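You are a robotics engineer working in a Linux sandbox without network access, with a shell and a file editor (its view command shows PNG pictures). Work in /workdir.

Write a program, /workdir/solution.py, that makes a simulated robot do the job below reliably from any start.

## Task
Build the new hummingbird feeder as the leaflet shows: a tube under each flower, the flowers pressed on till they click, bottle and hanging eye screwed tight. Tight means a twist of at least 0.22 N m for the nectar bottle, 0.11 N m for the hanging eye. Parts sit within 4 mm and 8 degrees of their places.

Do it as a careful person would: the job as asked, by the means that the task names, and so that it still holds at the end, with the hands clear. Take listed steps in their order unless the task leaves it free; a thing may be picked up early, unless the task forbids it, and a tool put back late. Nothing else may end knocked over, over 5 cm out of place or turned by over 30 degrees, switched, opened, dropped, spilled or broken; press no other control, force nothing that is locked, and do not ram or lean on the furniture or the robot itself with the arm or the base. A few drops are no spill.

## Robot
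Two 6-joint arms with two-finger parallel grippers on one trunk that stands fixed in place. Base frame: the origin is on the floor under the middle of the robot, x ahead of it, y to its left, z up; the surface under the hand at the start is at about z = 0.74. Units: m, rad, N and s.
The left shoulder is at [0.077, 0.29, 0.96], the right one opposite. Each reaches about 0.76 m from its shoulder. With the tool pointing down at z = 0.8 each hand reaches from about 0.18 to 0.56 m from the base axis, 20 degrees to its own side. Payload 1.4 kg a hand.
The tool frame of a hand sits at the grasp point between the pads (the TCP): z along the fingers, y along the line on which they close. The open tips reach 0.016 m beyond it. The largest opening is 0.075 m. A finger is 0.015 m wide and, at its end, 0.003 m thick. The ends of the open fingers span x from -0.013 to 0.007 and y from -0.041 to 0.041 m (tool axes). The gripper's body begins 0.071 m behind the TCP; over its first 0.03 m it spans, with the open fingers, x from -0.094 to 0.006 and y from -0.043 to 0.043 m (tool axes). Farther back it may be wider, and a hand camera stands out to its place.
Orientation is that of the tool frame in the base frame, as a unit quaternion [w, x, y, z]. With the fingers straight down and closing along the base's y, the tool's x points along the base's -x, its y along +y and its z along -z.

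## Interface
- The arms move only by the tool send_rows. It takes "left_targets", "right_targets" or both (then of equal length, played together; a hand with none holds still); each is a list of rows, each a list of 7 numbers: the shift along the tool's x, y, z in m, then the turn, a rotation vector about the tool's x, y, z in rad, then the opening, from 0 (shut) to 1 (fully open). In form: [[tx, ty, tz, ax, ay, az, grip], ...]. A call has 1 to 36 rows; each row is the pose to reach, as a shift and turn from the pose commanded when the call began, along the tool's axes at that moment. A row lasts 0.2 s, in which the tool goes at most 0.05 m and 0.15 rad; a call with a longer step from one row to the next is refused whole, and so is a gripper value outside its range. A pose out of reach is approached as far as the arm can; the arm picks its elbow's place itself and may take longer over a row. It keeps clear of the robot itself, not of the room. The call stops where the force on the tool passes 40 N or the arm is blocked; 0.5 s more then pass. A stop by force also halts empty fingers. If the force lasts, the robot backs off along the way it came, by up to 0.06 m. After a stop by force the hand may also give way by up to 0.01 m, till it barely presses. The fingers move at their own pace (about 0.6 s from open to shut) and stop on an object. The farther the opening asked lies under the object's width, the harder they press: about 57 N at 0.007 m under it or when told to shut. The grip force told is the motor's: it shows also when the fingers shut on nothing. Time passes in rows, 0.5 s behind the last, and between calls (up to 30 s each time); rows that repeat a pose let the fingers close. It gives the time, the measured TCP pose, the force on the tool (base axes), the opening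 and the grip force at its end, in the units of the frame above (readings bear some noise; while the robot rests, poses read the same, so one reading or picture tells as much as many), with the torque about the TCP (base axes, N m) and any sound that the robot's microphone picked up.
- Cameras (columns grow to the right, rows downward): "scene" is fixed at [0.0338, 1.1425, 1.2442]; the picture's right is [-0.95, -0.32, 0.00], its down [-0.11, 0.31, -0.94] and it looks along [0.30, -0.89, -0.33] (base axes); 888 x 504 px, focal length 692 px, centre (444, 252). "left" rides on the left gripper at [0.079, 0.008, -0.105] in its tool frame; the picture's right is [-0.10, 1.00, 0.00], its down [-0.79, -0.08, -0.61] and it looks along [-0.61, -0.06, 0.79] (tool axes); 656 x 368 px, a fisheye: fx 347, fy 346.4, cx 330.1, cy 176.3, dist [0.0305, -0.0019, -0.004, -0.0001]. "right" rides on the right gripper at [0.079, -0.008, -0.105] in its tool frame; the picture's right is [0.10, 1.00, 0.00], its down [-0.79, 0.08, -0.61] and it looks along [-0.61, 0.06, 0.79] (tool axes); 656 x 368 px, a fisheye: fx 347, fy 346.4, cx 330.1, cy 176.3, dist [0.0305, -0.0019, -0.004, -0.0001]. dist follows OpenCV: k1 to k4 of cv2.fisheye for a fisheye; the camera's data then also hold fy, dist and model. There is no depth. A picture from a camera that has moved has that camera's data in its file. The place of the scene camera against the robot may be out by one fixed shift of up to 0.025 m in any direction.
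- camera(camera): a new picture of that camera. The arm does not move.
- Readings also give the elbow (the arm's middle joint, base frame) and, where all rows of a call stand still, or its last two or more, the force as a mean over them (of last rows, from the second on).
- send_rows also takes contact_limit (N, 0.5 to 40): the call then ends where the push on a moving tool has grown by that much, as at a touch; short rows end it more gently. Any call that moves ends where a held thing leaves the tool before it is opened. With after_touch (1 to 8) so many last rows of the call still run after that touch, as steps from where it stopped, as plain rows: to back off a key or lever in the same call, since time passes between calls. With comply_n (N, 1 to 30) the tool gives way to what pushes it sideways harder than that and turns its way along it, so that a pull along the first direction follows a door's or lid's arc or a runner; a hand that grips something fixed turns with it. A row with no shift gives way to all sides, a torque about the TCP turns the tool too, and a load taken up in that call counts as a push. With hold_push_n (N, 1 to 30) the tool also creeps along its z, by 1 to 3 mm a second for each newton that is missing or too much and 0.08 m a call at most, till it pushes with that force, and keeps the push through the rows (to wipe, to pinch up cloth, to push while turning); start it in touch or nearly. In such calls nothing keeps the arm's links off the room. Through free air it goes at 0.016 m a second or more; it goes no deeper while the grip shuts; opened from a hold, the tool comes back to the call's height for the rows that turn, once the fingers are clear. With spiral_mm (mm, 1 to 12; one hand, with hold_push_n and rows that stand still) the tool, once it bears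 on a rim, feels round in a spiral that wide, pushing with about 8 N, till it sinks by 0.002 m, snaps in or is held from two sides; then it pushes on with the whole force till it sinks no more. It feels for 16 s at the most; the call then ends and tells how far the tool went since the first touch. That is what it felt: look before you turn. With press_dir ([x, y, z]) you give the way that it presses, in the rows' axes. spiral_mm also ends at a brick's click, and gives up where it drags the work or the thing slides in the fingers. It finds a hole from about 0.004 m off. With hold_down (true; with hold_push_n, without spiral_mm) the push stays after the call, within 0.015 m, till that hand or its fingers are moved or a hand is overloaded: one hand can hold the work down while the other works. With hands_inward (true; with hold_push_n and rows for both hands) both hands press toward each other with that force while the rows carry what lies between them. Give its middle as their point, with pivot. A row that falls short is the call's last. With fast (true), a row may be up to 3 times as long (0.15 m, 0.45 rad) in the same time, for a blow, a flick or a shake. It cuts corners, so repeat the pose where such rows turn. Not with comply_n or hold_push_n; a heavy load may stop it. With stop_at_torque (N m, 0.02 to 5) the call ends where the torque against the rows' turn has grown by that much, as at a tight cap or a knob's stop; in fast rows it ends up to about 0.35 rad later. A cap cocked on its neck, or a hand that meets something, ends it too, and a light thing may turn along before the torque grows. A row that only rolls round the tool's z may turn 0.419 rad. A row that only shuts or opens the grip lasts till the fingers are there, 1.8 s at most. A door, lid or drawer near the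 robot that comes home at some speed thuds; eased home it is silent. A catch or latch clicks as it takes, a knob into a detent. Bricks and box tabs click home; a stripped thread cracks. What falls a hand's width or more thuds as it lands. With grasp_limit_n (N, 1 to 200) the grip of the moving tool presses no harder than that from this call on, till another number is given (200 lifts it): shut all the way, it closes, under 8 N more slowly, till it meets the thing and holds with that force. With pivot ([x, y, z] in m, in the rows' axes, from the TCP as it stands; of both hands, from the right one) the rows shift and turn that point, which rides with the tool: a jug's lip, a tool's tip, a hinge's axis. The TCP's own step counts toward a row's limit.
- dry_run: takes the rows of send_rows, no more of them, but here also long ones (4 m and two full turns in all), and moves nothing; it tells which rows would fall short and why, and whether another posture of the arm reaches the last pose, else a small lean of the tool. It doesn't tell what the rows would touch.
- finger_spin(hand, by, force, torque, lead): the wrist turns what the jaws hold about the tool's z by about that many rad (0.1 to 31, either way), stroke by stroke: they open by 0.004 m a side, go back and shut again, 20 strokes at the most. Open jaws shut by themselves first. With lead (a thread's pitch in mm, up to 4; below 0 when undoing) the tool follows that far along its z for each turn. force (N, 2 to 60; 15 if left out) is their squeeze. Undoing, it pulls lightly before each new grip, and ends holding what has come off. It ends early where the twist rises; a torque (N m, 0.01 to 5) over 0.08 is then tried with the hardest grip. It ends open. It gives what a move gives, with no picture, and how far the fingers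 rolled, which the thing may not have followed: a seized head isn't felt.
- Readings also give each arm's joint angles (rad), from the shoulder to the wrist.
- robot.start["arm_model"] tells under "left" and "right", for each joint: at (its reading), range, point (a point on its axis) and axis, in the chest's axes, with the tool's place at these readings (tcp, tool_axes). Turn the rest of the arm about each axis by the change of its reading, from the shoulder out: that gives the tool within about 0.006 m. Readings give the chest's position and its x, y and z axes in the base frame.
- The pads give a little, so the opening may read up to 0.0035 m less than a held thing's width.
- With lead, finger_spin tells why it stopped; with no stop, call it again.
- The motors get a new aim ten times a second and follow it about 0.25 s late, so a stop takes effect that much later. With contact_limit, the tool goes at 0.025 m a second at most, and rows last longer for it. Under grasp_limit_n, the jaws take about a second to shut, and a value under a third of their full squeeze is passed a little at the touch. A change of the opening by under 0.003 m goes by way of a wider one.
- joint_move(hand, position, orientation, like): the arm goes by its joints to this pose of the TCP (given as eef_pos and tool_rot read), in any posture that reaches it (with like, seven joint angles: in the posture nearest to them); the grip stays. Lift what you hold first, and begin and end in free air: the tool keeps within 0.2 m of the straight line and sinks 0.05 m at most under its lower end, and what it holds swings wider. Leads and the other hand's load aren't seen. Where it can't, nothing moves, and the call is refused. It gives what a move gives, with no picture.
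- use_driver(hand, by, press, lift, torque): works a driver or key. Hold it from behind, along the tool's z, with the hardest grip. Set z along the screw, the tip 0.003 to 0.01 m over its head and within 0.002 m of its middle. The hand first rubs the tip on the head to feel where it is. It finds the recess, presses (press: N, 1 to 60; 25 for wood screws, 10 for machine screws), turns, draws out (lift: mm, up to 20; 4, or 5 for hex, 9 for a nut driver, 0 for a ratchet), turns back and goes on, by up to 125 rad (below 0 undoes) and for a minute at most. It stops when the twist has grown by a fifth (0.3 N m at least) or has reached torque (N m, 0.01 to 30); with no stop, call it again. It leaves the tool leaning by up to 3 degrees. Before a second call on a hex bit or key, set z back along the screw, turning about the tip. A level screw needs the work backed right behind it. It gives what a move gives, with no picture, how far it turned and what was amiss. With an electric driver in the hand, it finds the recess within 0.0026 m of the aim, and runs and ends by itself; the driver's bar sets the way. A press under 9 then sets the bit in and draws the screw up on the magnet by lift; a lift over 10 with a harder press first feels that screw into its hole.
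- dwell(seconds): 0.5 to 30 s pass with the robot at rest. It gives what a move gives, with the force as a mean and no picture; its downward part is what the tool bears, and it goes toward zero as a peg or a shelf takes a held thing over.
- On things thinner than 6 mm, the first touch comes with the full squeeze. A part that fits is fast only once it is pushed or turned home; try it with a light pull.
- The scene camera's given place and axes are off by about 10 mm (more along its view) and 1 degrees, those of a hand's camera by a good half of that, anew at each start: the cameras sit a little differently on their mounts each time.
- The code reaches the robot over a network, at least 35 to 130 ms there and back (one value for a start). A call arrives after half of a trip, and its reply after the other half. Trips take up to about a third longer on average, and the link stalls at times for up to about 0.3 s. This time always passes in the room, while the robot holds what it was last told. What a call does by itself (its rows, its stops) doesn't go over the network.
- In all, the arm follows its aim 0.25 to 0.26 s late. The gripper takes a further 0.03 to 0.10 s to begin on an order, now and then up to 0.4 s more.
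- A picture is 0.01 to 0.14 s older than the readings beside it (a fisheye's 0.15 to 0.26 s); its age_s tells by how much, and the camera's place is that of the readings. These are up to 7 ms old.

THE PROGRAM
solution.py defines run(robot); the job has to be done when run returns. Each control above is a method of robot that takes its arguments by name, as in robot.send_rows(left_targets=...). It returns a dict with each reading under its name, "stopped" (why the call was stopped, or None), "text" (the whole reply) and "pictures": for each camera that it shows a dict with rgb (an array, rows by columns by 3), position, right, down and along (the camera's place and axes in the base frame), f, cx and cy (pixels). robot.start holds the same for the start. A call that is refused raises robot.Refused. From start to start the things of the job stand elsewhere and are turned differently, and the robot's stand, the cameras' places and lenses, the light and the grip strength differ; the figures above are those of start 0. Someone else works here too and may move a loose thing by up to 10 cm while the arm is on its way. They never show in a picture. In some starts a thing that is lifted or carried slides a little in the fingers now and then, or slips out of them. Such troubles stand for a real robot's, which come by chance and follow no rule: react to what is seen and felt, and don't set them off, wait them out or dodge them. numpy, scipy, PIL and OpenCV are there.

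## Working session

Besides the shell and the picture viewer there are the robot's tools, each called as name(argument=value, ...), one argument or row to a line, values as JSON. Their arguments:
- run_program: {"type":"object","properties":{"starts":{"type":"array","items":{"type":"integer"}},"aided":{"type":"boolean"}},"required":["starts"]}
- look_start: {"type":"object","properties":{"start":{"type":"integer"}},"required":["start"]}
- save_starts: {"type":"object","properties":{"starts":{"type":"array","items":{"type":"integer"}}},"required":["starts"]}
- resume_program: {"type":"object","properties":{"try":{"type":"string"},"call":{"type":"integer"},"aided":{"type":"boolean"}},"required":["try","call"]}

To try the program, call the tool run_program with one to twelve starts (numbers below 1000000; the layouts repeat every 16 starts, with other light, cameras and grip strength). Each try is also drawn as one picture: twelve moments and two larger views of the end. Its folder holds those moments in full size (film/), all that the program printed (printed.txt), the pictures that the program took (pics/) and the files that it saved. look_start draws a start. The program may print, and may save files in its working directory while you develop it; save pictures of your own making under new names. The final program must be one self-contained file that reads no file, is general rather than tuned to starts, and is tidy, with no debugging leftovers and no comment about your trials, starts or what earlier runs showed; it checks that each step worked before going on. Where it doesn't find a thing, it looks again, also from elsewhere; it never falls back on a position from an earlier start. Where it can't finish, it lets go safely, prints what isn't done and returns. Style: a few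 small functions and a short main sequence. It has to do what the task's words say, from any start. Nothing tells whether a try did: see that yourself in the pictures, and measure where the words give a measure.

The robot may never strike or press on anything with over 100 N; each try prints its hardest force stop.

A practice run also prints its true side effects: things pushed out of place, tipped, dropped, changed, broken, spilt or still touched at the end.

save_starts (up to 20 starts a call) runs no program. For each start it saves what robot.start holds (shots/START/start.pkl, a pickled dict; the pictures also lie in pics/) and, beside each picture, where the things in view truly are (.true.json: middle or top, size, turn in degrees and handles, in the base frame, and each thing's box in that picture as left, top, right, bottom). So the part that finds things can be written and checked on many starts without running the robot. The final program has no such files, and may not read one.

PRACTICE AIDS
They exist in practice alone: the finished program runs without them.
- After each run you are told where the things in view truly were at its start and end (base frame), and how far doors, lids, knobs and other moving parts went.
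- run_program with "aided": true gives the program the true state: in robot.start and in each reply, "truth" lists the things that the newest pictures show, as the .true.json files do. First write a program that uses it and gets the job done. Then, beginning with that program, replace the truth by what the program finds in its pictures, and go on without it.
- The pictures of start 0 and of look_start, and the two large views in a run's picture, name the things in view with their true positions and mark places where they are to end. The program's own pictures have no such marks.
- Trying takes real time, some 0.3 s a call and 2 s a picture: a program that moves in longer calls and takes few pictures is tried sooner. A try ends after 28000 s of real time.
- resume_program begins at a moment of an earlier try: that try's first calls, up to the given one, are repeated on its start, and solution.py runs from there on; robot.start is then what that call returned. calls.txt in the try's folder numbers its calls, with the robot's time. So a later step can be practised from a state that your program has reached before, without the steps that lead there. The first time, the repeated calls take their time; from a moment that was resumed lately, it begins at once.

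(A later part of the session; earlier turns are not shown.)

```bash
cd /workdir && cat lib/p7_job.py
```

```text
# ---------------------------------------------------------------- building

# In the leaflet's order: on what each part sits and where, how deep it goes in,
# how far short of that it may stop in the fingers, and the push (N) that sets it home.
Place = namedtuple('Place', 'host seats depth short push')
PLACES = {
    'cover': Place('basin', [at(z=0.028)], 0.037, 0.003, 3),
    'tube': Place('cover', [T @ at(0.05, 0, -0.017) for T in FIVE], 0.02, 0.012, 1.5),
    'flower': Place('tube', [at(z=0.0235)], 0.0085, 0.003, 8),
    'perch': Place('basin', [T @ at(0.1039, 0, 0.006) for T in FIVE], 0.0145, 0.004, 3),
    'ring': Place('basin', [at(z=0.05)], 0.015, 0.008, 1.5),
    'bottle': Place('basin', [at(z=0.0605)], 0.0045, 0.0022, 3),
    'moat': Place('bottle', [at(z=0.1)], 0.0345, 0.012, 1.5),
    'eye': Place('bottle', [at(z=0.131)], 0.0035, 0.0018, 2),
}
# The twist (N m) to be read at the wrist, with a margin for the joints' friction.
TWISTS = {'bottle': 0.5, 'eye': 0.34}
# By how much a held part shows too far along the tool's x.
SIGHT_ERRORS = {'cover': 0.0007, 'flower': 0.001, 'perch': -0.0007}
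# Where a seat is tried, one after the other, about the place where it shows: along the tool's x and y.
TRIES = np.array([(0, 0), (0, 0), (-1.3, 0), (1.3, 0), (-2.6, 0), (2.6, 0), (0, 0.9), (0, -0.9), (-4, 0), (4, 0)]) * MM
Seat = namedtuple('Seat', 'host T')

# Poses of the right hand from which the table is looked over: x, y, z, turn and tilt.
PARK = (0.27, -0.48, 0.97, 0.9, 0)
VIEWS = [(0.30, -0.18, 0.96, 1.4, 0), (0.42, -0.14, 0.97, 0.3, 0.2), (0.36, -0.24, 0.96, -1.2, 0), (0.43, -0.36, 0.97, 0, 0.2)]
NARROW = 0.008
WORKPLACE = np.array([0.35, 0.0])


def view_pose(side, x, y, z, yaw, tilt):
    sign = 1 if side == 'right' else -1
    return at(x, y * sign, z) @ turn(z=yaw * sign) @ turn(y=-tilt) @ DOWN


def seat_pose(seat, height=0.0):
    return upright(seat.host.pose() @ seat.T @ at(z=height))


def seat_goals(kind, seats):
    return Goals(np.array([seat_pose(seat) for seat in seats]), 0, PLACES[kind].depth)


def offset(body, seat):
    return (body.pose() - seat_pose(seat))[:3, 3]


def sits(body, seat, above=0.0035):
    x, y, z = offset(body, seat)
    return np.hypot(x, y) < 0.004 and -0.01 < z < above and lean(body.pose()) < 0.13


def required(plan, kind):
    if not plan:
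        raise Hopeless(f'no hand can get at the {kind}')
    return plan


class Builder:
    def __init__(self, robot):
        self.robot, self.world = robot, World(robot.start)
        self.arms = {side: Arm(robot, self.world, side) for side in SHOULDER}
        self.busy, self.last_place = self.arms['right'], WORKPLACE
        self.plan, self.deliveries, self.earlier_clicks = None, 0, 0

    @property
    def basin(self):
        return self.world.things('basin')[0]

    @property
    def holder(self):
        return next((arm for arm in self.arms.values() if arm.load), None)

    @property
    def clicks(self):
        """How many flowers have been heard to click on and not to pop off again."""
        return sum(arm.clicks for arm in self.arms.values())

    def loose(self, *kinds):
        return [body for body in self.world.things(*kinds) if not body.parent]

    def fitted(self, *kinds):
        return [body for body in self.world.things(*kinds) if isinstance(body.parent, Body)]

    def missing(self, kind):
        return KINDS[kind].count - sum(body.fast for body in self.fitted(kind))

    def open_seats(self, kind, yaws=(0,)):
        """The seats in which no part of the kind is fast yet, each turned by the yaws."""
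        host, done = PLACES[kind].host, [body for body in self.fitted(kind) if body.fast]
        seats = [Seat(body, T @ turn(z=yaw)) for body in ([self.basin] if host == 'basin' else self.fitted(host))
                 for T in PLACES[kind].seats for yaw in yaws]
        return [seat for seat in seats if all(norm(offset(body, seat)[:2]) > 0.02 for body in done)]

    def choices(self, kind):
        """The open seats in every turn that the part may have there."""
        seats = self.open_seats(kind, np.arange(0, 6.28, KINDS[kind].period if kind in ('cover', 'perch') else pi / 12))
        if not seats:
            raise Hopeless(f'there is no seat for a {kind}')
        return seats

    # ------------------------------------------------------------ looking

    def park(self, arm):
        T = view_pose(arm.side, *PARK)
        if norm((arm.hand.T - T)[:3, 3]) > 0.04:
            arm.travel(T)

    def use(self, side):
        """The arm of that side, with the other one out of its way."""
        for arm in self.arms.values():
            if arm.side != side:
                self.park(arm)
        if self.busy.side != side:
            self.busy = self.arms[side]
            self.busy.rest()
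        return self.busy

    def survey(self):
        """Look over the table; the arms' offsets are found from its large things first, then everything is."""
        large = ('basin', 'cover', 'ring')
        shots = [(side, arm.hand.q, arm.hand.width, Picture(self.robot.start['pictures'][side]['rgb']))
                 for side, arm in self.arms.items()]
        for side, _, _, picture in shots * 2:
            self.world.observe(self.world.hands[side], picture, large)
        for side, view in [('right', PARK), *product(['left'], VIEWS + [PARK]), *product(['right'], VIEWS[::-1])]:
            arm = self.arms[side]
            with suppress(Mishap):
                arm.travel(view_pose(side, *view), NARROW)
            shots.append((side, arm.hand.q, arm.hand.width, arm.look(large)))
        self.world.start_over()
        for side, q, width, picture in shots:
            self.world.hands[side].moved(q, width)
            self.world.observe(self.world.hands[side], picture, KINDS)
        self.find('basin')
        self.basin.fast = True

    def views_of(self, xy):
        """Bring the nearer hand, or else the free one, to one view of a place after another."""
        side, other = ('left', 'right') if xy[1] > 0 else ('right', 'left')
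        if self.arms[side].load:
            side, xy = other, np.clip(xy, [0, -0.18], [1, 0.18])
        arm, bearing = self.use(side), np.arctan2(*(xy - SHOULDER[side][:2])[::-1])
        for yaw in (0, 1.1, -1.1):
            q = raised(arm.hand, at(*xy, 0.85) @ turn(z=bearing + yaw) @ at(x=-0.07) @ DOWN, 0.94)
            if slack(q) > 0.03 and clearance(arm.hand, arm.hand.true_pose(q), NARROW, obstacles(self.world)) > 0.012:
                with suppress(Mishap):
                    arm.travel(arm.hand.true_pose(q), NARROW)
                yield arm

    def find(self, kind):
        """Make sure that a loose thing of the kind is known: look near the last place of work, then all over."""
        places = np.array([self.last_place, *product((0.27, 0.45, 0.62), (-0.48, -0.16, 0.16, 0.48))])
        views = (arm for xy in sorted(places, key=lambda xy: norm(xy - self.last_place)) for arm in self.views_of(xy))
        while not self.loose(kind):
            arm = next(views, None)
            if not arm:
                raise Hopeless(f'no {kind} is to be seen')
            arm.look(KINDS)

    def account(self):
        """Look for the things that have stopped showing where they were, since they may stand in the hands' way."""
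        for body in self.world.vanished[:]:
            note('ACCOUNT', body.kind, body.T[:2, 3], self.world.lacks(body.kind))
            views = self.views_of(body.T[:2, 3])
            while self.world.lacks(body.kind) and (arm := next(views, None)):
                arm.look(KINDS)
        self.world.vanished.clear()

    def inspect(self, kind):
        """Look where something went wrong, until the basin and all parts of the kind have shown again."""
        for arm in self.views_of(self.last_place if self.basin.credit else self.basin.T[:2, 3]):
            picture = arm.look()
            if self.basin_missed() or any(body.missed and body.fast for body in self.fitted(kind)):
                self.world.relocate(picture, arm.hand, self.basin)
            for seat in self.open_seats(kind):
                self.world.probe(picture, arm.hand, kind, self.basin, seat_pose(seat))
            self.world.observe(arm.hand, picture, KINDS)
            if not self.in_doubt(kind):
                return
        for body in self.fitted(kind):
            if self.basin.credit and not body.credit and not (body.fast and kind == 'flower'):
                self.world.forget(body)

    def in_doubt(self, kind):
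        return self.world.lacks(kind) or not all(body.credit for body in [self.basin, *self.fitted(kind)])

    def basin_missed(self):
        bodies = [self.basin, *self.fitted('cover', 'bottle')]
        return any(body.missed for body in bodies) and not any(body.seen for body in bodies)

    def confirm(self, arm, body):
        """Look, and insist that the picture does not tell against the thing being where it is thought to be."""
        picture = arm.look()
        if arm.load and arm.load.missed and self.world.refit(picture, arm.hand, arm.load) > 0.25:
            raise Mishap(f'the {arm.load.kind} has swung in the fingers')
        self.world.reconsider(picture, arm.hand, body)
        if body is not arm.load and (self.basin_missed() if body.kind == 'basin' else body.missed or not body.credit):
            body.credit = 0
            if not body.parent and not body.fast:
                self.world.forget(body)
                self.world.observe(arm.hand, picture, KINDS)
            raise Mishap(f'the {body.kind} does not show where it was')

    # ------------------------------------------------------------ taking and leaving

    def grasp(self, arm, plan, distances):
        """From nearby, steer the open fingers round the part by sight and shut them on it."""
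        body, hold = plan.body, inv(plan.body.pose()) @ plan.grasp.T
        for distance in distances:
            self.confirm(arm, body)
            tolerance = 0.004 if distance else 0.0016
            arm.settle(backed_off(body.pose() @ hold, distance), PADS, tolerance, tolerance)
        if norm(arm.error(body.pose() @ hold, PADS)[0]) > 0.005 - plan.grasp.short / 6:
            raise Mishap(f'the fingers did not get round the {body.kind}')
        arm.grip(plan.grasp.width + 0.005)
        for _ in range(2):
            if arm.opening or arm.hand.width > plan.grasp.width + 0.003:
                arm.grip(0, GENTLE if plan.grasp.short else FIRM)
        note('  width', arm.hand.width)
        if not -0.0045 < arm.hand.width - plan.grasp.width < 0.003:
            raise Mishap(f'the fingers missed the {body.kind}')
        body.put(arm.hand, inv(arm.hand.T) @ body.pose(), IN_HAND, 0.4, PADS)
        self.plan, self.deliveries, self.earlier_clicks = plan, 0, self.clicks

    def reach(self, plan):
        arm, self.last_place = self.use(plan.side), plan.grasp.T[:2, 3]
        arm.travel(backed_off(plan.grasp.T, 0.045), plan.opening)
        self.grasp(arm, plan, (0.02, 0.001, 0))
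        return arm

    def pick(self, plan):
        arm = self.reach(plan)
        arm.rise({'basin': 0.04, 'perch': 0.025}.get(plan.body.kind, 0.02))
        self.confirm(arm, plan.body)

    def release(self, arm, seat=None):
        """Stop pushing, open the fingers and draw them back."""
        body = arm.load
        arm.follow([arm.hand.q], hold=0)
        T = body.pose()
        if seat:
            T = at(*seat_pose(seat, offset(body, seat)[2] * (body.kind in TWISTS))[:3, 3]) @ turn(z=heading(T))
            body.put(self.basin, inv(self.basin.pose()) @ T, SEATED, 0.3)
        elif lean(T) < 0.3:
            body.put(None, resting(body.kind, turn(z=heading(T)), T[:2, 3]), STANDING)
        else:
            body.put(None, T, FALLEN)
        arm.grip(max(arm.hand.width, 0.028) + 0.019 if body.kind in TWISTS else arm.hand.width + 0.011)
        arm.move(backed_off(arm.hand.T, 0.025), 0.006)

    def set_down(self, arm, T):
        body, self.last_place = arm.load, T[:2, 3]
        arm.travel(at(z=0.04 if body is self.basin else 0.016) @ T @ inv(body.T))
        self.confirm(arm, body)
        arm.settle(at(z=0.004) @ T @ inv(body.T), PADS, 0.004, 0.003)
        arm.move(at(z=(T - body.pose())[2, 3] - 0.001) @ arm.hand.T, 0.002, push=0.7)
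        self.release(arm)
        self.confirm(arm, body)

    def put_away(self, arm):
        """Leave the load on the table: where it was meant to go, or else anywhere near."""
        stops = table_stops(self.world, arm.load, (arm.hand.T[:2, 3] + MIDDLE[arm.side][:2]) / 2)
        for goals in [self.plan.goals, stops] if self.plan.goals and not self.plan.goals.depth else [stops]:
            goal = easiest_goal(self.world, arm.hand, arm.load, goals)
            if goal is not None:
                return self.set_down(arm, goals.poses[goal])
        T = resting(arm.load.kind, pose(R=arm.load.pose()[:3, :3]), stops.poses[0, :2, 3])
        return self.set_down(arm, T)

    def withdraw(self):
        """After a mishap: remember the pose, feel whether the load is still held, and draw the hand back."""
        arm, body = self.busy, self.busy.load
        arm.hand.setbacks.append(arm.hand.T)
        if body:
            arm.grip(0)
            if arm.hand.width < 0.6 * self.plan.grasp.width:
                self.last_place = arm.hand.T[:2, 3]
                self.lose(body)
            elif self.caught(arm):
                body.fast |= self.clicked(arm)
                self.release(arm, Seat(self.basin, inv(self.basin.pose()) @ body.pose()))
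        if not arm.load and not arm.opening:
            arm.grip(arm.hand.width + 0.012)
        if arm.hand.T[2, 3] < (1.02 if arm.load else 0.93):
            arm.rise(0.04)

    def caught(self, arm):
        """Whether lifting the load might lift the feeder with it."""
        body = arm.load
        threaded = body.kind in TWISTS and any(sits(body, seat) for seat in self.open_seats(body.kind))
        return threaded or self.clicked(arm) or (body.fast and body is not self.basin)

    def lose(self, body):
        if body.kind == 'basin':
            body.put(None, resting('basin', turn(z=heading(body.pose())), body.pose()[:2, 3]), STANDING)
            body.credit = 0
        else:
            self.world.forget(body)

    # ------------------------------------------------------------ fitting

    def peek(self, arm, T):
        """Check on the basin from one side of a pose in which the load will hide it."""
        dots = obstacles(self.world)
        poses = [at(z=height) @ T @ at(y=y) for height, y in product((0.01, 0.04, 0.07), (-0.1, 0.1))]
        costs = [strain(arm.hand, T) + crowding(clearance(arm.hand, T, arm.hand.width, dots, arm.load) - 0.01)
                 + norm((T - arm.hand.T)[:3, 3]) for T in poses]
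        if min(costs) < np.inf:
            arm.travel(poses[np.argmin(costs)])
            self.confirm(arm, self.basin)

    def aim(self, arm, seat, height, tolerance):
        """Hold the load's lower end at a height over its seat, going by what the camera shows of both."""
        body = arm.load
        for _ in range(3):
            self.confirm(arm, self.basin)
            target = seat_pose(seat, height) @ inv(body.T)
            shift, spin = arm.error(target, body.T[:3, 3])
            if norm(shift[:2]) < 1.3 * tolerance and abs(shift[2]) < 0.0015 + tolerance and norm(spin) < 0.05:
                break
            if norm(shift[:2]) > 0.012:
                arm.travel(at(z=0.008) @ target)
            else:
                arm.settle(target, body.T[:3, 3], tolerance, 0.001 + tolerance)
        if norm(arm.error(target, body.T[:3, 3])[0]) > 0.0045 + tolerance:
            raise Mishap(f'the {body.kind} did not get over its seat')

    def lower(self, arm, seat):
        """Lower the load, gently at first, and tell whether it went into the seat."""
        body, place = arm.load, PLACES[arm.load.kind]
        if self.clicked(arm):
            return True
        entry = min(max(place.depth - 0.006, 0), offset(body, seat)[2])
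        for height, short, push, step in ((entry, min(place.short, 0.003), 1.5, 0.002), (0, place.short, place.push, 0.004)):
            arm.move(seat_pose(seat, min(height, offset(body, seat)[2] - 0.001)) @ inv(body.T), step, push=push)
            note('  down', height, offset(body, seat))
            if offset(body, seat)[2] > height + short or self.clicked(arm):
                return self.clicked(arm)
        for push in (12, 18, 25) if body.kind == 'flower' else ():
            if not self.clicked(arm):
                arm.move(at(z=-0.002) @ arm.hand.T, push=push)
        return body.kind != 'flower' or self.clicked(arm)

    def clicked(self, arm):
        self.earlier_clicks = min(self.earlier_clicks, self.clicks)
        return arm.load.kind == 'flower' and self.clicks > self.earlier_clicks

    def insert(self, arm, seat):
        """Set the load into its seat; where it stays on the rim, learn from that, lift it and try a little to one side."""
        body, depth = arm.load, PLACES[arm.load.kind].depth
        if (sits(body, seat, depth) and self.lower(arm, seat)) or body.fast:
            return
        if body.kind == 'cover':
            self.peek(arm, seat_pose(seat, depth + 0.016) @ inv(body.T))
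        arm.travel(seat_pose(seat, depth + 0.016) @ inv(body.T))
        self.aim(arm, seat, depth + 0.007, 0.004)
        drifts = [np.zeros(2)]
        for shift in TRIES + [SIGHT_ERRORS.get(body.kind, 0), 0]:
            shift = arm.hand.T[:2, :2] @ shift - np.mean(drifts, 0)
            aside = Seat(seat.host, at(*shift @ seat.host.pose()[:2, :2]) @ seat.T)
            self.aim(arm, aside, depth + 0.003, 0.0007)
            note('  aimed', offset(body, aside), wrap(heading(body.pose()) - heading(seat_pose(seat))), lean(body.pose()), 'q%.2f' % body.quality)
            if self.lower(arm, aside):
                return
            self.confirm(arm, self.basin)
            if abs(offset(body, seat)[2] - depth) < 0.004:
                self.world.touch(body, seat.host, offset(body, seat)[2] - depth)
            drifts.append(np.clip(offset(body, aside)[:2], -0.003, 0.003))
            note('  touched', offset(body, seat), (offset(body, seat) * [1, 1, 0]) @ arm.hand.T[:3, :2])
            arm.move(at(z=depth + 0.004 - offset(body, seat)[2]) @ arm.hand.T, 0.004)
        self.basin.credit = 0
        raise Mishap(f'the {body.kind} did not go in')

    def fit(self, arm, seat):
        body, self.last_place = arm.load, self.basin.T[:2, 3]
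        self.insert(arm, seat)
        body.fast = body.kind not in TWISTS or self.screw(arm)
        self.leave(arm, seat)

    def leave(self, arm, seat):
        """Let go of a part on its seat, and see that it stays there."""
        body = arm.load
        self.release(arm, seat)
        self.confirm(arm, body)
        note('  after', offset(body, seat), lean(body.pose()), 'q%.2f' % body.quality, body.seen)
        body.fast &= sits(body, seat) or body.kind == 'flower'

    def screw(self, arm):
        """Turn the held part by one stroke; once it resists, go on in small steps. Tells whether it is tight."""
        axis, twist, readings = arm.load.pose()[:3, 3], TWISTS[arm.load.kind], [0]
        reply = arm.turn(axis, sweep(arm.hand, axis, arm.hand.T), push=4, stop_at_torque=0.4 * twist)
        note('  stroke', reply[arm.side + '_ft_torque'][2], arm.load.pose()[:3, 3])
        for _ in range(12 if reply['stopped'] else 0):
            readings.append(arm.turn(axis, 0.02, push=10, twist=twist)[arm.side + '_ft_torque'][2])
            note('  tighten', readings[-1], heading(arm.hand.T @ DOWN), arm.load.pose()[:3, 3])
            if np.mean(readings[-2:]) >= twist:
                return True
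        return False

    # ------------------------------------------------------------ choosing the next step

    def plan_basin(self, points, sides, limit):
        """A move of the basin that brings some of its points within easy reach of those arms, if they are not and there is room."""
        def distance(T):
            return min(norm((apply(T @ inv(self.basin.T), points) - SHOULDER[side])[:, :2], axis=1).mean() for side in sides)

        if distance(self.basin.T) < limit:
            return None
        stops = [resting('basin', turn(z=heading(self.basin.T) + yaw), xy)
                 for xy in free_spots(self.world, self.basin, WORKPLACE, 2) for yaw in ALL_ROUND[::2] if abs(xy[1]) < 0.17]
        stops = np.array([T for T in stops if distance(T) < distance(self.basin.T) - 0.05])
        goals = Goals(stops, np.array([15 * distance(T) for T in stops]), 0)
        return plan_transfer(self.world, self.basin, self.basin.T, goals, obstacles(self.world, self.basin))

    def plan_clearing(self, bodies, kinds, gap):
        """A move that takes a loose part of those kinds, which is nearer than the gap to one of the bodies, well away from it."""
        def distance(other, T):
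            return min((load_gap(T, other.mesh, body.dots()) for body in bodies if body is not other), default=1)

        for other in sorted(self.loose(*kinds), key=lambda other: distance(other, other.T)):
            if distance(other, other.T) < gap:
                aside = np.array([0.05, 0.3 * np.sign(other.T[1, 3])]) * (other is not self.basin)
                poses, costs, _ = table_stops(self.world, other, WORKPLACE + aside)
                costs += [3 * (1 - T[2, 2]) if distance(other, T) > gap + 0.01 else np.inf for T in poses]
                plan = plan_transfer(self.world, other, other.T, Goals(poses, costs, 0), obstacles(self.world, other))
                if plan:
                    return plan
        return None

    def plan_fetch(self, bodies, goals):
        """The easiest move that brings one of the loose parts to a seat, or to a stop on its way there."""
        plan = cheapest(plan_transfer(self.world, body, body.pose(), goals, obstacles(self.world, body)) for body in bodies)
        if not plan or plan.cost > 2.5:
            plan = cheapest([plan, *[plan_relay(self.world, body, goals) for body in ([plan.body] if plan else bodies)]])
        return plan

    def plans(self, kind):
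        """Moves that would help, the most urgent first; fallen parts go before the others, while there is a choice of seats."""
        goals, parts = seat_goals(kind, self.choices(kind)), self.loose(kind)
        fallen = [body for body in parts if lean(body.T) > 0.5]
        yield self.plan_clearing(parts, ['bottle'], 0.002)
        if not self.fitted(kind, 'ring'):
            yield self.plan_basin([self.basin.T[:3, 3]], SHOULDER, 0.5 if self.fitted('cover') else 0.45)
        yield self.plan_fetch(fallen, goals)
        yield self.plan_clearing(fallen, PLACES, 0.015)
        plan = self.plan_fetch([body for body in parts if body not in fallen], goals)
        if (not plan or plan.cost > 2.5) and not self.fitted('ring') and any(within_grasp(self.world, body) for body in parts):
            yield self.plan_clearing([self.basin], ['bottle'], 0.02)
            yield self.plan_basin(goals.poses[:, :3, 3], [plan.side] if plan else SHOULDER, 0.55 if plan else 0.4)
        yield plan
        yield self.plan_clearing(parts, HOLDS, 0.025)

    def fetch(self, kind):
        """Pick up what has to be moved next; if nothing can be, allow the fingers to brush past things."""
        self.account()
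        self.find(kind)
        for self.world.leeway in (0, 0.004):
            plan = next(filter(None, self.plans(kind)), None)
            if plan:
                break
        self.pick(required(plan, kind))

    def deliver(self, arm):
        """Take the load to the easiest seat, unless it is bound for the table or has not gone in with this hold."""
        self.deliveries += 1
        if arm.load.kind in PLACES and self.deliveries <= 3 and (not self.plan.goals or self.plan.goals.depth):
            seats = self.choices(arm.load.kind)
            goal = easiest_goal(self.world, arm.hand, arm.load, seat_goals(arm.load.kind, seats))
            if goal is not None:
                return self.fit(arm, seats[goal])
        return self.put_away(arm)

    def go_on(self, body):
        """Take hold of a part that is on its seat but not yet home, and screw or press it on."""
        seat = min(self.choices(body.kind), key=lambda seat: norm((seat_pose(seat) - body.pose()) * [1, 1, 1, 100]))
        return self.screw_on(body, seat) if body.kind in TWISTS else self.press_on(body, seat)

    def press_on(self, body, seat):
        plan = plan_transfer(self.world, body, body.pose(), seat_goals(body.kind, [seat]), obstacles(self.world, body) - [0, 0, 0.004])
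        self.fit(self.reach(required(plan, body.kind)), seat)

    def screw_on(self, body, seat):
        plan = required(plan_stroke(self.world, body), body.kind)
        arm, start = self.use(plan.side), backed_off(plan.grasp.T, 0.02)
        if norm((arm.hand.T - start)[:3, 3]) < 0.025 and arm.opening > plan.opening - 0.004:
            arm.swing(start)
        else:
            arm.travel(backed_off(start, 0.025), plan.opening)
        self.grasp(arm, plan, (0.001, 0))
        body.fast = self.screw(arm)
        self.leave(arm, seat)

    def advance(self, kind):
        begun = [body for body in self.fitted(kind) if not body.fast]
        if self.holder:
            self.deliver(self.use(self.holder.side))
        elif begun:
            self.go_on(begun[0])
        else:
            self.fetch(kind)

    def complete(self, kind):
        """Fit all parts of one kind, recovering from mishaps."""
        troubled = False
        for _ in range(2 * KINDS[kind].count + 24 + 16 * (kind in TWISTS)):
            try:
                if troubled:
                    self.withdraw()
                    if self.in_doubt(kind):
                        self.inspect(kind)
                    troubled = False
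                if not self.missing(kind):
                    return
                checkpoint(self, kind)
                self.advance(kind)
            except Mishap as mishap:
                note('MISHAP', mishap)
                troubled = True
        raise Hopeless(f'the {kind} failed too often')

    def secure_flowers(self):
        """If a flower has popped off its catch, press on one after the other until it clicks again."""
        flowers = sorted(self.fitted('flower'), key=lambda body: -body.T[2, 3])
        for body in flowers * 2:
            try:
                if self.clicks < len(flowers):
                    self.press_on(body, Seat(self.basin, body.T))
            except (Mishap, Hopeless):
                with suppress(Mishap):
                    self.withdraw()

    def stand_clear(self):
        """Put down what is still held, and take both hands away."""
        for arm in [self.busy, *self.arms.values()] * 2:
            with suppress(Mishap, Hopeless):
                if arm.load:
                    self.put_away(arm)
                self.park(arm)


def run(robot):
    builder = Builder(robot)
    try:
        builder.survey()
        checkpoint(builder, 'survey')
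        for kind in PLACES:
            builder.complete(kind)
            builder.secure_flowers()
    except (Hopeless, Mishap) as reason:
        print(f'Cannot go on: {reason}.')
    finally:
        builder.stand_clear()
    left = [f'{builder.missing(kind)} x {kind}' for kind in PLACES if builder.missing(kind)]
    left += ['a flower has not clicked'] * (builder.clicks < len(builder.fitted('flower')))
    print(f'Not done: {", ".join(left)}.' if left else 'The feeder is built.')
```

```bash
cd /workdir && cat lib/p4_world.py
```

```text
# ---------------------------------------------------------------- what is where

# How many there are, the turn after which one looks the same (0: any), the tilts at which it can rest,
# and the patches by which it is spotted: colours, height on its axis and size in mm.
Kind = namedtuple('Kind', 'count period tilts patches')
KINDS = {
    'basin': Kind(1, 2 * pi / 5, (0,), [((WHITE,), 22, 150)]),
    'cover': Kind(1, 2 * pi / 5, (0,), [((RED,), 5, 115)]),
    'bottle': Kind(1, 0, (0, pi / 2, 1.2, 0.85), [((GLASS,), 60, 60), ((RED,), 99, 26), ((RED,), 6, 22)]),
    'moat': Kind(1, 0, (0, pi, 1.41), [((BLUE, NAVY), 13, 47)]),
    'ring': Kind(1, 0, (0,), [((BLACK,), 3, 26)]),
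    'perch': Kind(5, pi, (0, 1.54), [((GREEN,), 33, 25)]),
    'rack': Kind(2, pi, (0,), [((WOOD, GREEN), 12, 110)]),
    'board': Kind(1, pi, (0,), [((WOOD,), 6, 95)]),
    'flower': Kind(5, 2 * pi / 5, (0, pi, 1.3, pi / 2), [((YELLOW,), 12, 26)]),
    'eye': Kind(1, pi, (0, 1.72), [((BRASS, YELLOW), 20, 20)]),
    'tube': Kind(5, 0, (0, 1.43, pi), [((WHITE,), 19, 16)]),
}
WOODEN = ('rack', 'board')
CELL, MAP_CORNER, MAP_CELLS = 0.005, np.array([0.1, -0.8]), (170, 320)
MAP_POINTS = np.dstack([np.indices(MAP_CELLS).transpose(1, 2, 0) * CELL + MAP_CORNER, np.full(MAP_CELLS, TABLE_Z)])

# Spreads of a pose: shifts in mm, then turns in mrad.
STANDING, FALLEN = (3, 3, 0.1, 3, 3, 50), (3, 3, 2, 90, 90, 70)
IN_HAND, SEATED = (2, 2, 2, 40, 60, 40), (1.5, 1.5, 2, 20, 20, 30)
OFFSETS, PLAY = np.array([12, 15, 22, 40, 30, 45]) * MM, np.array([4, 3, 3, 5, 6, 6]) * MM
# In the middle of its workspace the tool's position reads about right, whatever the joints' offsets.
Q_MIDDLE = np.array([0, 0.3, 1.8, 1.05, 0, 0])
MIDDLE = {side: forward(side, Q_MIDDLE)[:3, 3] for side in SHOULDER}


def adjoint(origin, R=np.eye(3)):
    """Takes a shift and a turn about the origin, in the axes R, to a twist about the base's origin."""
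    return np.block([[R, skew(origin) @ R], [0 * R, R]])


def spread(sigmas, pivot=(0, 0, 0)):
    root = adjoint(pivot) * np.array(sigmas) * MM
    return root @ root.T


def twisted(T, twist):
    return pose(T[:3, 3] + twist[:3] + np.cross(twist[3:], T[:3, 3]), rot(twist[3:]) @ T[:3, :3])


def tipped(kind, tilt, yaw):
    """The turn of a part that has tipped over toward a heading; a flower then lies on two petals and the eye flat."""
    return turn(z=yaw) @ turn(y=tilt) @ turn(z={'flower': pi / 5, 'eye': pi / 2}.get(kind, 0))


def resting(kind, R, xy, floor=TABLE_Z):
    """The pose of a part that is turned by R and rests with its middle over xy."""
    return at(*(xy - R[:2, :3] @ MESH[kind].middle), floor - apply(R, MESH[kind].corners)[:, 2].min()) @ R


class Body:
    """A rigid thing whose pose on its parent (the table, a hand or the basin) is estimated."""

    def __init__(self, world, kind, parent, T, sigmas, doubt=1.0):
        self.world, self.kind, self.mesh = world, kind, MESH.get(kind)
        self.cells = world.enrol(self, 6)
        self.seen, self.missed, self.fast = False, False, False
        self.quality, self.credit, self.sightings = 0.0, 0, 0
        self.put(parent, T, sigmas, doubt)

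    def put(self, parent, T, sigmas, doubt=1.0, pivot=None):
        """Set the pose anew; sigmas tell how far a nudge may move it, doubt how much of that it is off now."""
        self.parent, self.T = parent, T.copy()
        middle = T[:3, :3] @ self.mesh.middle if self.mesh else np.zeros(3)
        self.nudge = spread(sigmas, middle if pivot is None else pivot - T[:3, 3])
        if self.kind in KINDS and not KINDS[self.kind].period:
            spin = np.r_[0, 0, 0, T[:3, 2]]
            across = np.eye(6) - np.outer(spin, spin)
            self.nudge = across @ self.nudge @ across
            x, y, z = T[1, :3] * np.copysign(1, T[1, 1]) if parent else np.cross([0, 0, 1], T[:3, 2]) @ T[:3, :3]
            self.T = T @ turn(z=np.arctan2(-x, y + abs(z)))
        self.world.P[self.cells] = self.world.P[:, self.cells] = 0
        self.loosen(doubt)

    def loosen(self, share):
        self.world.P[np.ix_(self.cells, self.cells)] += self.nudge * share ** 2

    def pose(self):
        return self.parent.pose() @ self.T if self.parent else self.T.copy()

    def middle(self):
        return apply(self.pose(), [self.mesh.middle])[0]

    def dots(self):
        return apply(self.pose(), self.mesh.dots)

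    def motion(self):
        """The body's twist for each error in the estimate."""
        A = self.parent.motion() if self.parent else np.zeros((6, len(self.world.P)))
        A[:, self.cells] = adjoint(self.pose()[:3, 3], self.pose()[:3, :3] @ self.T[:3, :3].T)
        return A

    def correct(self, change):
        self.T = pose(self.T[:3, 3] + change[:3], rot(change[3:]) @ self.T[:3, :3])


class Hand:
    """Where a tool truly is: the joint readings plus their estimated offsets and play."""

    def __init__(self, world, side, q, offsets, mount):
        self.world, self.side, self.q = world, side, q
        self.cells, self.error = world.enrol(self, 15), np.r_[offsets, np.zeros(9)]
        world.P[self.cells, self.cells] = np.r_[OFFSETS, PLAY, [0.003] * 3] ** 2
        self.camera = Body(world, 'camera', self, mount, (6, 4, 6, 8, 8, 8))
        self.parts = [Body(world, kind, self, np.eye(4), np.zeros(6)) for kind in ('finger', 'thumb', 'palm')]
        self.setbacks = []
        self.moved(q, FULL_OPENING)

    def read(self, reply):
        self.moved(read_joints(reply, self.side), reply[self.side + '_width'])

    def moved(self, q, width):
        travel, play, P = abs(q - self.q), self.cells[6:12], self.world.P
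        kept = np.exp(-travel * [12, 1, 1, 6, 12, 12] - 0.3 * travel.sum() - 0.01)
        P[play] *= kept[:, None]
        P[:, play] *= kept
        P[play, play] += (1 - kept ** 2) * PLAY ** 2
        self.q, self.width = q, width
        self.correct(np.r_[np.zeros(6), self.error[6:12] * (kept - 1), np.zeros(3)])
        for finger, sign in zip(self.parts, (1, -1)):
            finger.put(self, at(y=sign * self.width / 2), (0.3, 1.5, 0.3, 10, 2, 2), 0.3)

    def pose(self):
        return self.T

    def true_pose(self, q):
        return at(*self.shift) @ forward(self.side, q + self.error[:6] + self.error[6:12])

    def joints_for(self, T):
        return inverse(self.side, at(*-self.shift) @ T) - self.error[:6] - self.error[6:12]

    def motion(self):
        J, A = jacobian(self.side, self.q + self.error[:6], -self.shift), np.zeros((6, len(self.world.P)))
        A[:, self.cells] = np.c_[J, J, np.eye(6, 3)]
        A[:3, self.cells[:6]] -= jacobian(self.side, Q_MIDDLE + self.error[:6], MIDDLE[self.side] - self.shift)[:3]
        return A

    def correct(self, change):
        self.error += change
        self.shift = self.error[12:] + MIDDLE[self.side] - forward(self.side, Q_MIDDLE + self.error[:6])[:3, 3]
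        self.T = self.true_pose(self.q)


class World:
    """One Kalman filter over both arms' errors and every thing's pose, fed by outlines in the pictures."""

    def __init__(self, start):
        self.reset([(side, read_joints(start, side), np.zeros(6), MOUNT[side]) for side in SHOULDER])

    def start_over(self):
        """Forget everything, but begin from what has been learnt of the arms."""
        self.reset([(side, hand.q, hand.error[:6], hand.camera.T) for side, hand in self.hands.items()])

    def reset(self, hands):
        self.P, self.members, self.bare = np.zeros((280, 280)), [], np.zeros(MAP_CELLS, np.uint8)
        self.leeway, self.vanished = 0.0, []
        self.hands = {hand[0]: Hand(self, *hand) for hand in hands}

    def enrol(self, member, size):
        cells = np.setdiff1d(np.arange(len(self.P)), [cell for other in self.members for cell in other.cells])[:size]
        self.members.append(member)
        return cells

    def forget(self, body):
        self.members = [member for member in self.members if member is not body]

    def things(self, *kinds):
        return [body for body in self.members if isinstance(body, Body) and body.kind in (kinds or KINDS)]

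    def observe(self, hand, picture, search=()):
        """Correct the estimate by a picture; also look in it for missing things of the kinds in search."""
        self.track(picture, hand, hand.parts[:2])
        for body in self.things():
            body.seen = body.missed = False
        self.track(picture, hand, [body for body in self.in_view(hand) if body.kind in KINDS])
        if search:
            for body in self.things(*search):
                self.reconsider(picture, hand, body)
            for kind in search:
                self.discover(picture, hand, kind)
            self.map_table(picture, hand)

    def in_view(self, hand):
        view, shown = inv(hand.camera.pose()), []
        for body in self.things():
            if in_frame(project(apply(view @ body.pose(), body.mesh.corners))).any():
                shown.append(body)
        return shown + hand.parts

    def scene(self, hand, bodies):
        view = inv(hand.camera.pose())
        return [(body.mesh, view @ body.pose()) for body in bodies]

    def scene_without(self, hand, bodies):
        """All that may hide the bodies from the hand's camera or show behind them."""
        others = [body for body in self.in_view(hand) if body not in bodies]
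        return self.scene(hand, others) + [(MESH['plate'], inv(hand.camera.pose()))]

    def track(self, picture, hand, bodies):
        if not bodies:
            return
        found = zip(bodies, contours(self.scene(hand, bodies), self.scene_without(hand, bodies)))
        for body, contour in sorted(found, key=lambda pair: -len(pair[1].points) * pair[0].mesh.radius):
            if len(contour.points) >= 12:
                self.follow(picture, hand, body, contour)

    def follow(self, picture, hand, body, contour):
        """Fit one body; if it clearly lies farther off than the estimate allows, it has been nudged."""
        A = body.motion() - hand.camera.motion()
        expected, own = A @ self.P @ A.T, A[:, body.cells]
        match = picture.match(contour, body.pose(), hand.camera.pose(), expected + own @ body.nudge @ own.T)
        nudged = np.linalg.solve(np.eye(6) + match.weight @ expected, match.weight @ match.twist) @ match.twist > 25
        body.quality, body.seen = match.quality, match.quality > (0.58 if nudged else 0.43 if body.credit else 0.52)
        body.missed = not body.seen and len(contour.points) >= 30
        if body.seen:
            body.loosen(1.0 if nudged else 0.04)
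            if not body.credit and not body.parent:
                free = body.cells[[0, 1, 2, 5]]
                self.P[free, free] += [0.1, 0.1, 1e-4 * (body.kind in ('bottle', 'eye')), 0.1 * (body.nudge[5, 5] > 1e-4)]
            body.credit = min(body.credit + (len(contour.points) >= 20), 2) or 1
            body.sightings += 1
            self.absorb(A, match.weight, match.pull)
        elif body.kind in KINDS:
            points = apply(inv(hand.camera.pose()) @ body.pose(), contour.points)
            gone = picture.belief(project(points) - 2 * contour.normals, contour.outside, contour.inside).mean() > 0.3
            distance = norm(points, axis=1).min()
            if distance > 0.08 and (body.credit < 2 or (gone and distance < 0.33 + 2 * body.mesh.radius)):
                body.credit = max(body.credit - 1, 0)
            if not body.credit and not body.parent and not body.fast:
                self.forget(body)
                self.vanished += [body] * (body.sightings > 2)
        return match

    def absorb(self, A, weight, pull):
        PA = self.P @ A.T
        gain = PA @ inv(np.eye(len(A)) + weight @ A @ PA)
        self.P -= gain @ weight @ PA.T
        self.P = (self.P + self.P.T) / 2
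        for member in self.members:
            member.correct(gain[member.cells] @ pull)

    def touch(self, body, host, gap):
        """Correct the estimate by a contact that was felt where it had a gap under the body's foot."""
        A = inv(adjoint(body.pose()[:3, 3]))[2:3] @ (body.motion() - host.motion())
        weight = np.array([[0.0006 ** -2]])
        self.absorb(A, weight, -gap * weight[0])

    def riders(self, parent):
        return [body for body in self.things() if body.parent is parent]

    def blobs(self, picture, hand, kind):
        """Viewing rays to the kind's patches that no known thing explains, each with the patch's height."""
        camera, unexplained = hand.camera.pose(), np.ones(SIZE[::-1], np.uint8)
        for body in self.in_view(hand):
            for _, rings in PIECES[body.kind] if (body.kind in WOODEN) == (kind in WOODEN) else ():
                pixels = project(apply(inv(camera) @ body.pose(), rings.reshape(-1, 3) * MM))
                hull = cv2.convexHull(pixels.round().astype(np.int32))
                cv2.polylines(cv2.fillConvexPoly(unexplained, hull, 0), [hull], True, 0, 3)
        for colours, height, size in KINDS[kind].patches:
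            tried = []
            for odds in (0.3, 3):
                mask = cv2.morphologyEx(picture.mask(colours, odds) & unexplained, cv2.MORPH_OPEN, np.ones((2, 2)))
                _, _, stats, centres = cv2.connectedComponentsWithStats(cv2.morphologyEx(mask, cv2.MORPH_CLOSE, np.ones((3, 3))))
                for area, ray in zip(stats[1:, 4], pixel_rays(centres[1:]) @ camera[:3, :3].T):
                    distance = (TABLE_Z + min(height, 50) * MM - camera[2, 3]) / min(ray[2], -1e-3)
                    x, y, _ = camera[:3, 3] + ray * distance
                    fits = 0.55 < np.sqrt(area) * distance / FOCAL[0] / (size * MM) < 1.6
                    if fits and area > 50 and 0.13 < x < 0.85 and abs(y) < 0.75 and all(norm(ray - r) > 0.01 for r in tried):
                        tried.append(ray)
                        yield ray, height * MM

    def floor_under(self, kind, tilt, xy):
        if kind == 'perch' and tilt < 0.1:
            return TABLE_Z + 0.004
        for other in self.things('cover') + self.things('basin', *WOODEN) if MESH[kind].radius < 0.04 else ():
            top, (x, y, _) = other.mesh.corners.max(0), apply(inv(other.pose()), [[*xy, TABLE_Z]])[0]
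            if other.kind in WOODEN and abs(x) < top[0] and abs(y) < top[1]:
                return TABLE_Z + top[2]
            if other.kind not in WOODEN and np.hypot(x, y) < 0.075:
                return other.pose()[2, 3] + 0.004
        return TABLE_Z

    def rest_on_ray(self, kind, R, eye, ray, height, high):
        """The pose, turned by R, that has the point at this height of its axis on the ray and rests on what is under it.

        Where it could be both on the feeder and behind it, high tells which.
        """
        floor, T = TABLE_Z + 0.032 * high, resting(kind, R, 0, 0)
        point = apply(T, [[0, 0, height]])[0]
        for _ in range(2):
            xy = (eye + ray * (floor + point[2] - eye[2]) / ray[2] - point)[:2]
            floor = self.floor_under(kind, lean(T), xy)
        return at(*xy, floor) @ T

    def guesses(self, picture, camera, kind, tilt, ray, height):
        period = KINDS[kind].period if tilt in (0, pi) else 2 * pi
        yaws = np.arange(0, period - 0.01, pi / 10) if period else [0]
        poses = np.unique([self.rest_on_ray(kind, tipped(kind, tilt, yaw), camera[:3, 3], ray, height, high)
                           for yaw, high in product(yaws, {False, any(body.fast for body in self.things('cover'))})], axis=0)
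        likeness = picture.likeness(MESH[kind], inv(camera) @ poses)
        return [poses[k] for k in np.argsort(-likeness)[:4] if likeness[k] > 0.3]

    def best_fit(self, picture, hand, mesh, poses, sigmas, gone=()):
        """Fit rough guesses to the picture, keep refining the best, and give its quality and pose."""
        camera, others = hand.camera.pose(), ()
        A = inv(adjoint(poses[0][:3, 3])) @ hand.camera.motion()
        sigmas = np.hypot(sigmas, np.sqrt(np.diag(A @ self.P @ A.T)) / MM)
        for scale, keep in ((1.0, 3), (0.5, 1), (0.25, 1)):
            fits = []
            for T in poses:
                contour, = contours([(mesh, inv(camera) @ T)], others)
                if len(contour.points) >= 16 and norm(contour.normals.mean(0)) < 0.5:
                    middle = apply(T, [mesh.middle])[0]
                    doubt = spread([3 + 200 * mesh.radius] * 2 + [1, *sigmas[3:5], 200], middle)
                    doubt[:3, :3] += np.outer(*[unit(middle - camera[:3, 3]) * sigmas[2] * MM] * 2)
                    match = picture.match(contour, T, camera, doubt * scale ** 2)
                    fits.append((match.strict_quality, twisted(T, match.twist)))
            fits = sorted(fits, key=lambda fit: -fit[0])[:keep]
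            if not fits or fits[0][0] < 0.25:
                return 0, None
            poses, others = [T for _, T in fits], self.scene_without(hand, gone)
        return fits[0]

    def discover(self, picture, hand, kind):
        for ray, height in self.blobs(picture, hand, kind) if self.lacks(kind) else ():
            T, tilt = self.identify(picture, hand, kind, ray, height, 0.55) if self.lacks(kind) else (None, 0)
            if T is not None:
                self.admit(picture, hand, kind, T, tilt)

    def identify(self, picture, hand, kind, ray, height, least, gone=()):
        """The best resting pose of a kind on a ray and its tilt, if it fits that well; from afar, standing is given more credit."""
        best, camera = (least, None, 0), hand.camera.pose()
        for tilt in KINDS[kind].tilts:
            poses = self.guesses(picture, camera, kind, tilt, ray, height) if best[0] < 0.85 else []
            if poses:
                quality, T = self.best_fit(picture, hand, MESH[kind], poses, FALLEN if tilt % pi else STANDING, gone)
                handicap = max(0.08, 0.008 * norm((poses[0] - camera)[:3, 3]) / MESH[kind].radius) * bool(tilt)
                best = max(best, (quality - handicap, T, tilt), key=lambda fit: fit[0])
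        return best[1:]

    def reconsider(self, picture, hand, body):
        """From some sides a fallen part looks like a standing one: replace it if it fits better the other way."""
        if body.seen and not body.parent and len(KINDS[body.kind].tilts) > 1 and body.quality < 0.7 + 0.2 * (lean(body.T) > 0.5):
            ray = body.middle() - hand.camera.pose()[:3, 3]
            T, tilt = self.identify(picture, hand, body.kind, ray, body.mesh.middle[2], body.quality, [body])
            if T is not None and abs(tilt - lean(body.T)) > 0.5:
                body.credit = 0
                self.forget(body)
                self.admit(picture, hand, body.kind, T, tilt)

    def relocate(self, picture, hand, basin):
        """Look for a basin that may have been moved or turned, with all that it carries, around where it was."""
        parts, view = [basin] + self.riders(basin), inv(hand.camera.pose())
        layout = [(body.kind, inv(basin.T) @ body.pose()) for body in parts]

        def likeliest(T, steps, yaws, layout, bonus=0):
            poses = np.array([at(x, y) @ T @ turn(z=yaw) for x, y, yaw in product(steps, steps, yaws)])
            return poses[np.argmax(sum(picture.likeness(MESH[kind], view @ poses @ own) for kind, own in layout) + bonus)]

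        T = likeliest(basin.T, np.linspace(-0.12, 0.12, 25), [0], [part for part in layout if part[0] == 'cover'] or layout)
        T = likeliest(T, np.linspace(-0.016, 0.016, 9), np.linspace(-0.6, 0.6, 13), layout)
        whole = Mesh([(colours, apply(own, rings * MM) / MM) for kind, own in layout for colours, rings in PIECES[kind]])
        quality, T = self.best_fit(picture, hand, whole, [T @ turn(z=yaw) for yaw in (0, -0.4, 0.4)], STANDING, parts)
        if quality > 0.4:
            T = at(*T[:2, 3], TABLE_Z) @ turn(z=heading(basin.T) + wrap(heading(T) - heading(basin.T), 2 * pi / 5))
            basin.put(None, T, STANDING)
            basin.credit = 0
            self.track(picture, hand, [basin])
            basin.T = likeliest(basin.T, [0], np.arange(5) * 2 * pi / 5, layout, 0.25 * np.eye(5)[0])
            self.track(picture, hand, parts)
        note('  relocated', quality, basin.T[:2, 3], '%.0f' % np.degrees(heading(basin.T)))

    def refit(self, picture, hand, body):
        """Look for a held part that has slid or swung in the fingers, and tell by what angle it has."""
        poses = [at(z=-slide) @ hand.T @ at(*PADS) @ turn(y=angle) @ at(*-PADS) @ body.T
                 for slide, angle in product(np.arange(7) * 0.004, np.linspace(-1.2, 1.2, 9))]
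        quality, T = self.best_fit(picture, hand, body.mesh, poses, FALLEN, [body])
        before = body.T
        if quality > max(0.45, body.quality + 0.25):
            body.put(hand, inv(hand.T) @ T, IN_HAND, 1.0, PADS)
            self.track(picture, hand, [body])
            note('  REFIT', body.kind, quality, lean(inv(before) @ body.T))
        return lean(inv(before) @ body.T)

    def probe(self, picture, hand, kind, parent, T):
        """Admit a missing part if the picture clearly shows one at this pose."""
        if self.lacks(kind) and self.vacant(kind, T):
            body = Body(self, kind, parent, inv(parent.pose()) @ T, SEATED)
            self.track(picture, hand, [body])
            if body.quality < 0.7:
                self.forget(body)

    def vacant(self, kind, T):
        return all(norm((other.pose() - T)[:3, 3]) > 0.013 for other in self.things(kind))

    def lacks(self, kind):
        return len(self.things(kind)) < KINDS[kind].count

    def admit(self, picture, hand, kind, T, tilt):
        middle, eye = apply(T, [MESH[kind].middle])[0], hand.camera.pose()[:3, 3]
        R = pose(R=T[:3, :3]) if tilt % pi else turn(z=heading(T @ turn(y=-tilt))) @ turn(y=tilt)
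        high = apply(T, MESH[kind].corners)[:, 2].min() > TABLE_Z + 0.025
        T = self.rest_on_ray(kind, R, eye, middle - eye, MESH[kind].middle[2], high)
        if self.vacant(kind, T):
            self.track(picture, hand, [Body(self, kind, None, T, FALLEN if tilt % pi else STANDING)])

    def map_table(self, picture, hand):
        """Mark the places where the bare table shows."""
        pixels = project(apply(inv(hand.camera.pose()), MAP_POINTS)).astype('f')
        table = cv2.erode(picture.mask([TABLE], 1), np.ones((3, 3)))
        self.bare |= cv2.morphologyEx(cv2.remap(table, pixels, None, cv2.INTER_NEAREST), cv2.MORPH_OPEN, np.ones((3, 3)))
```

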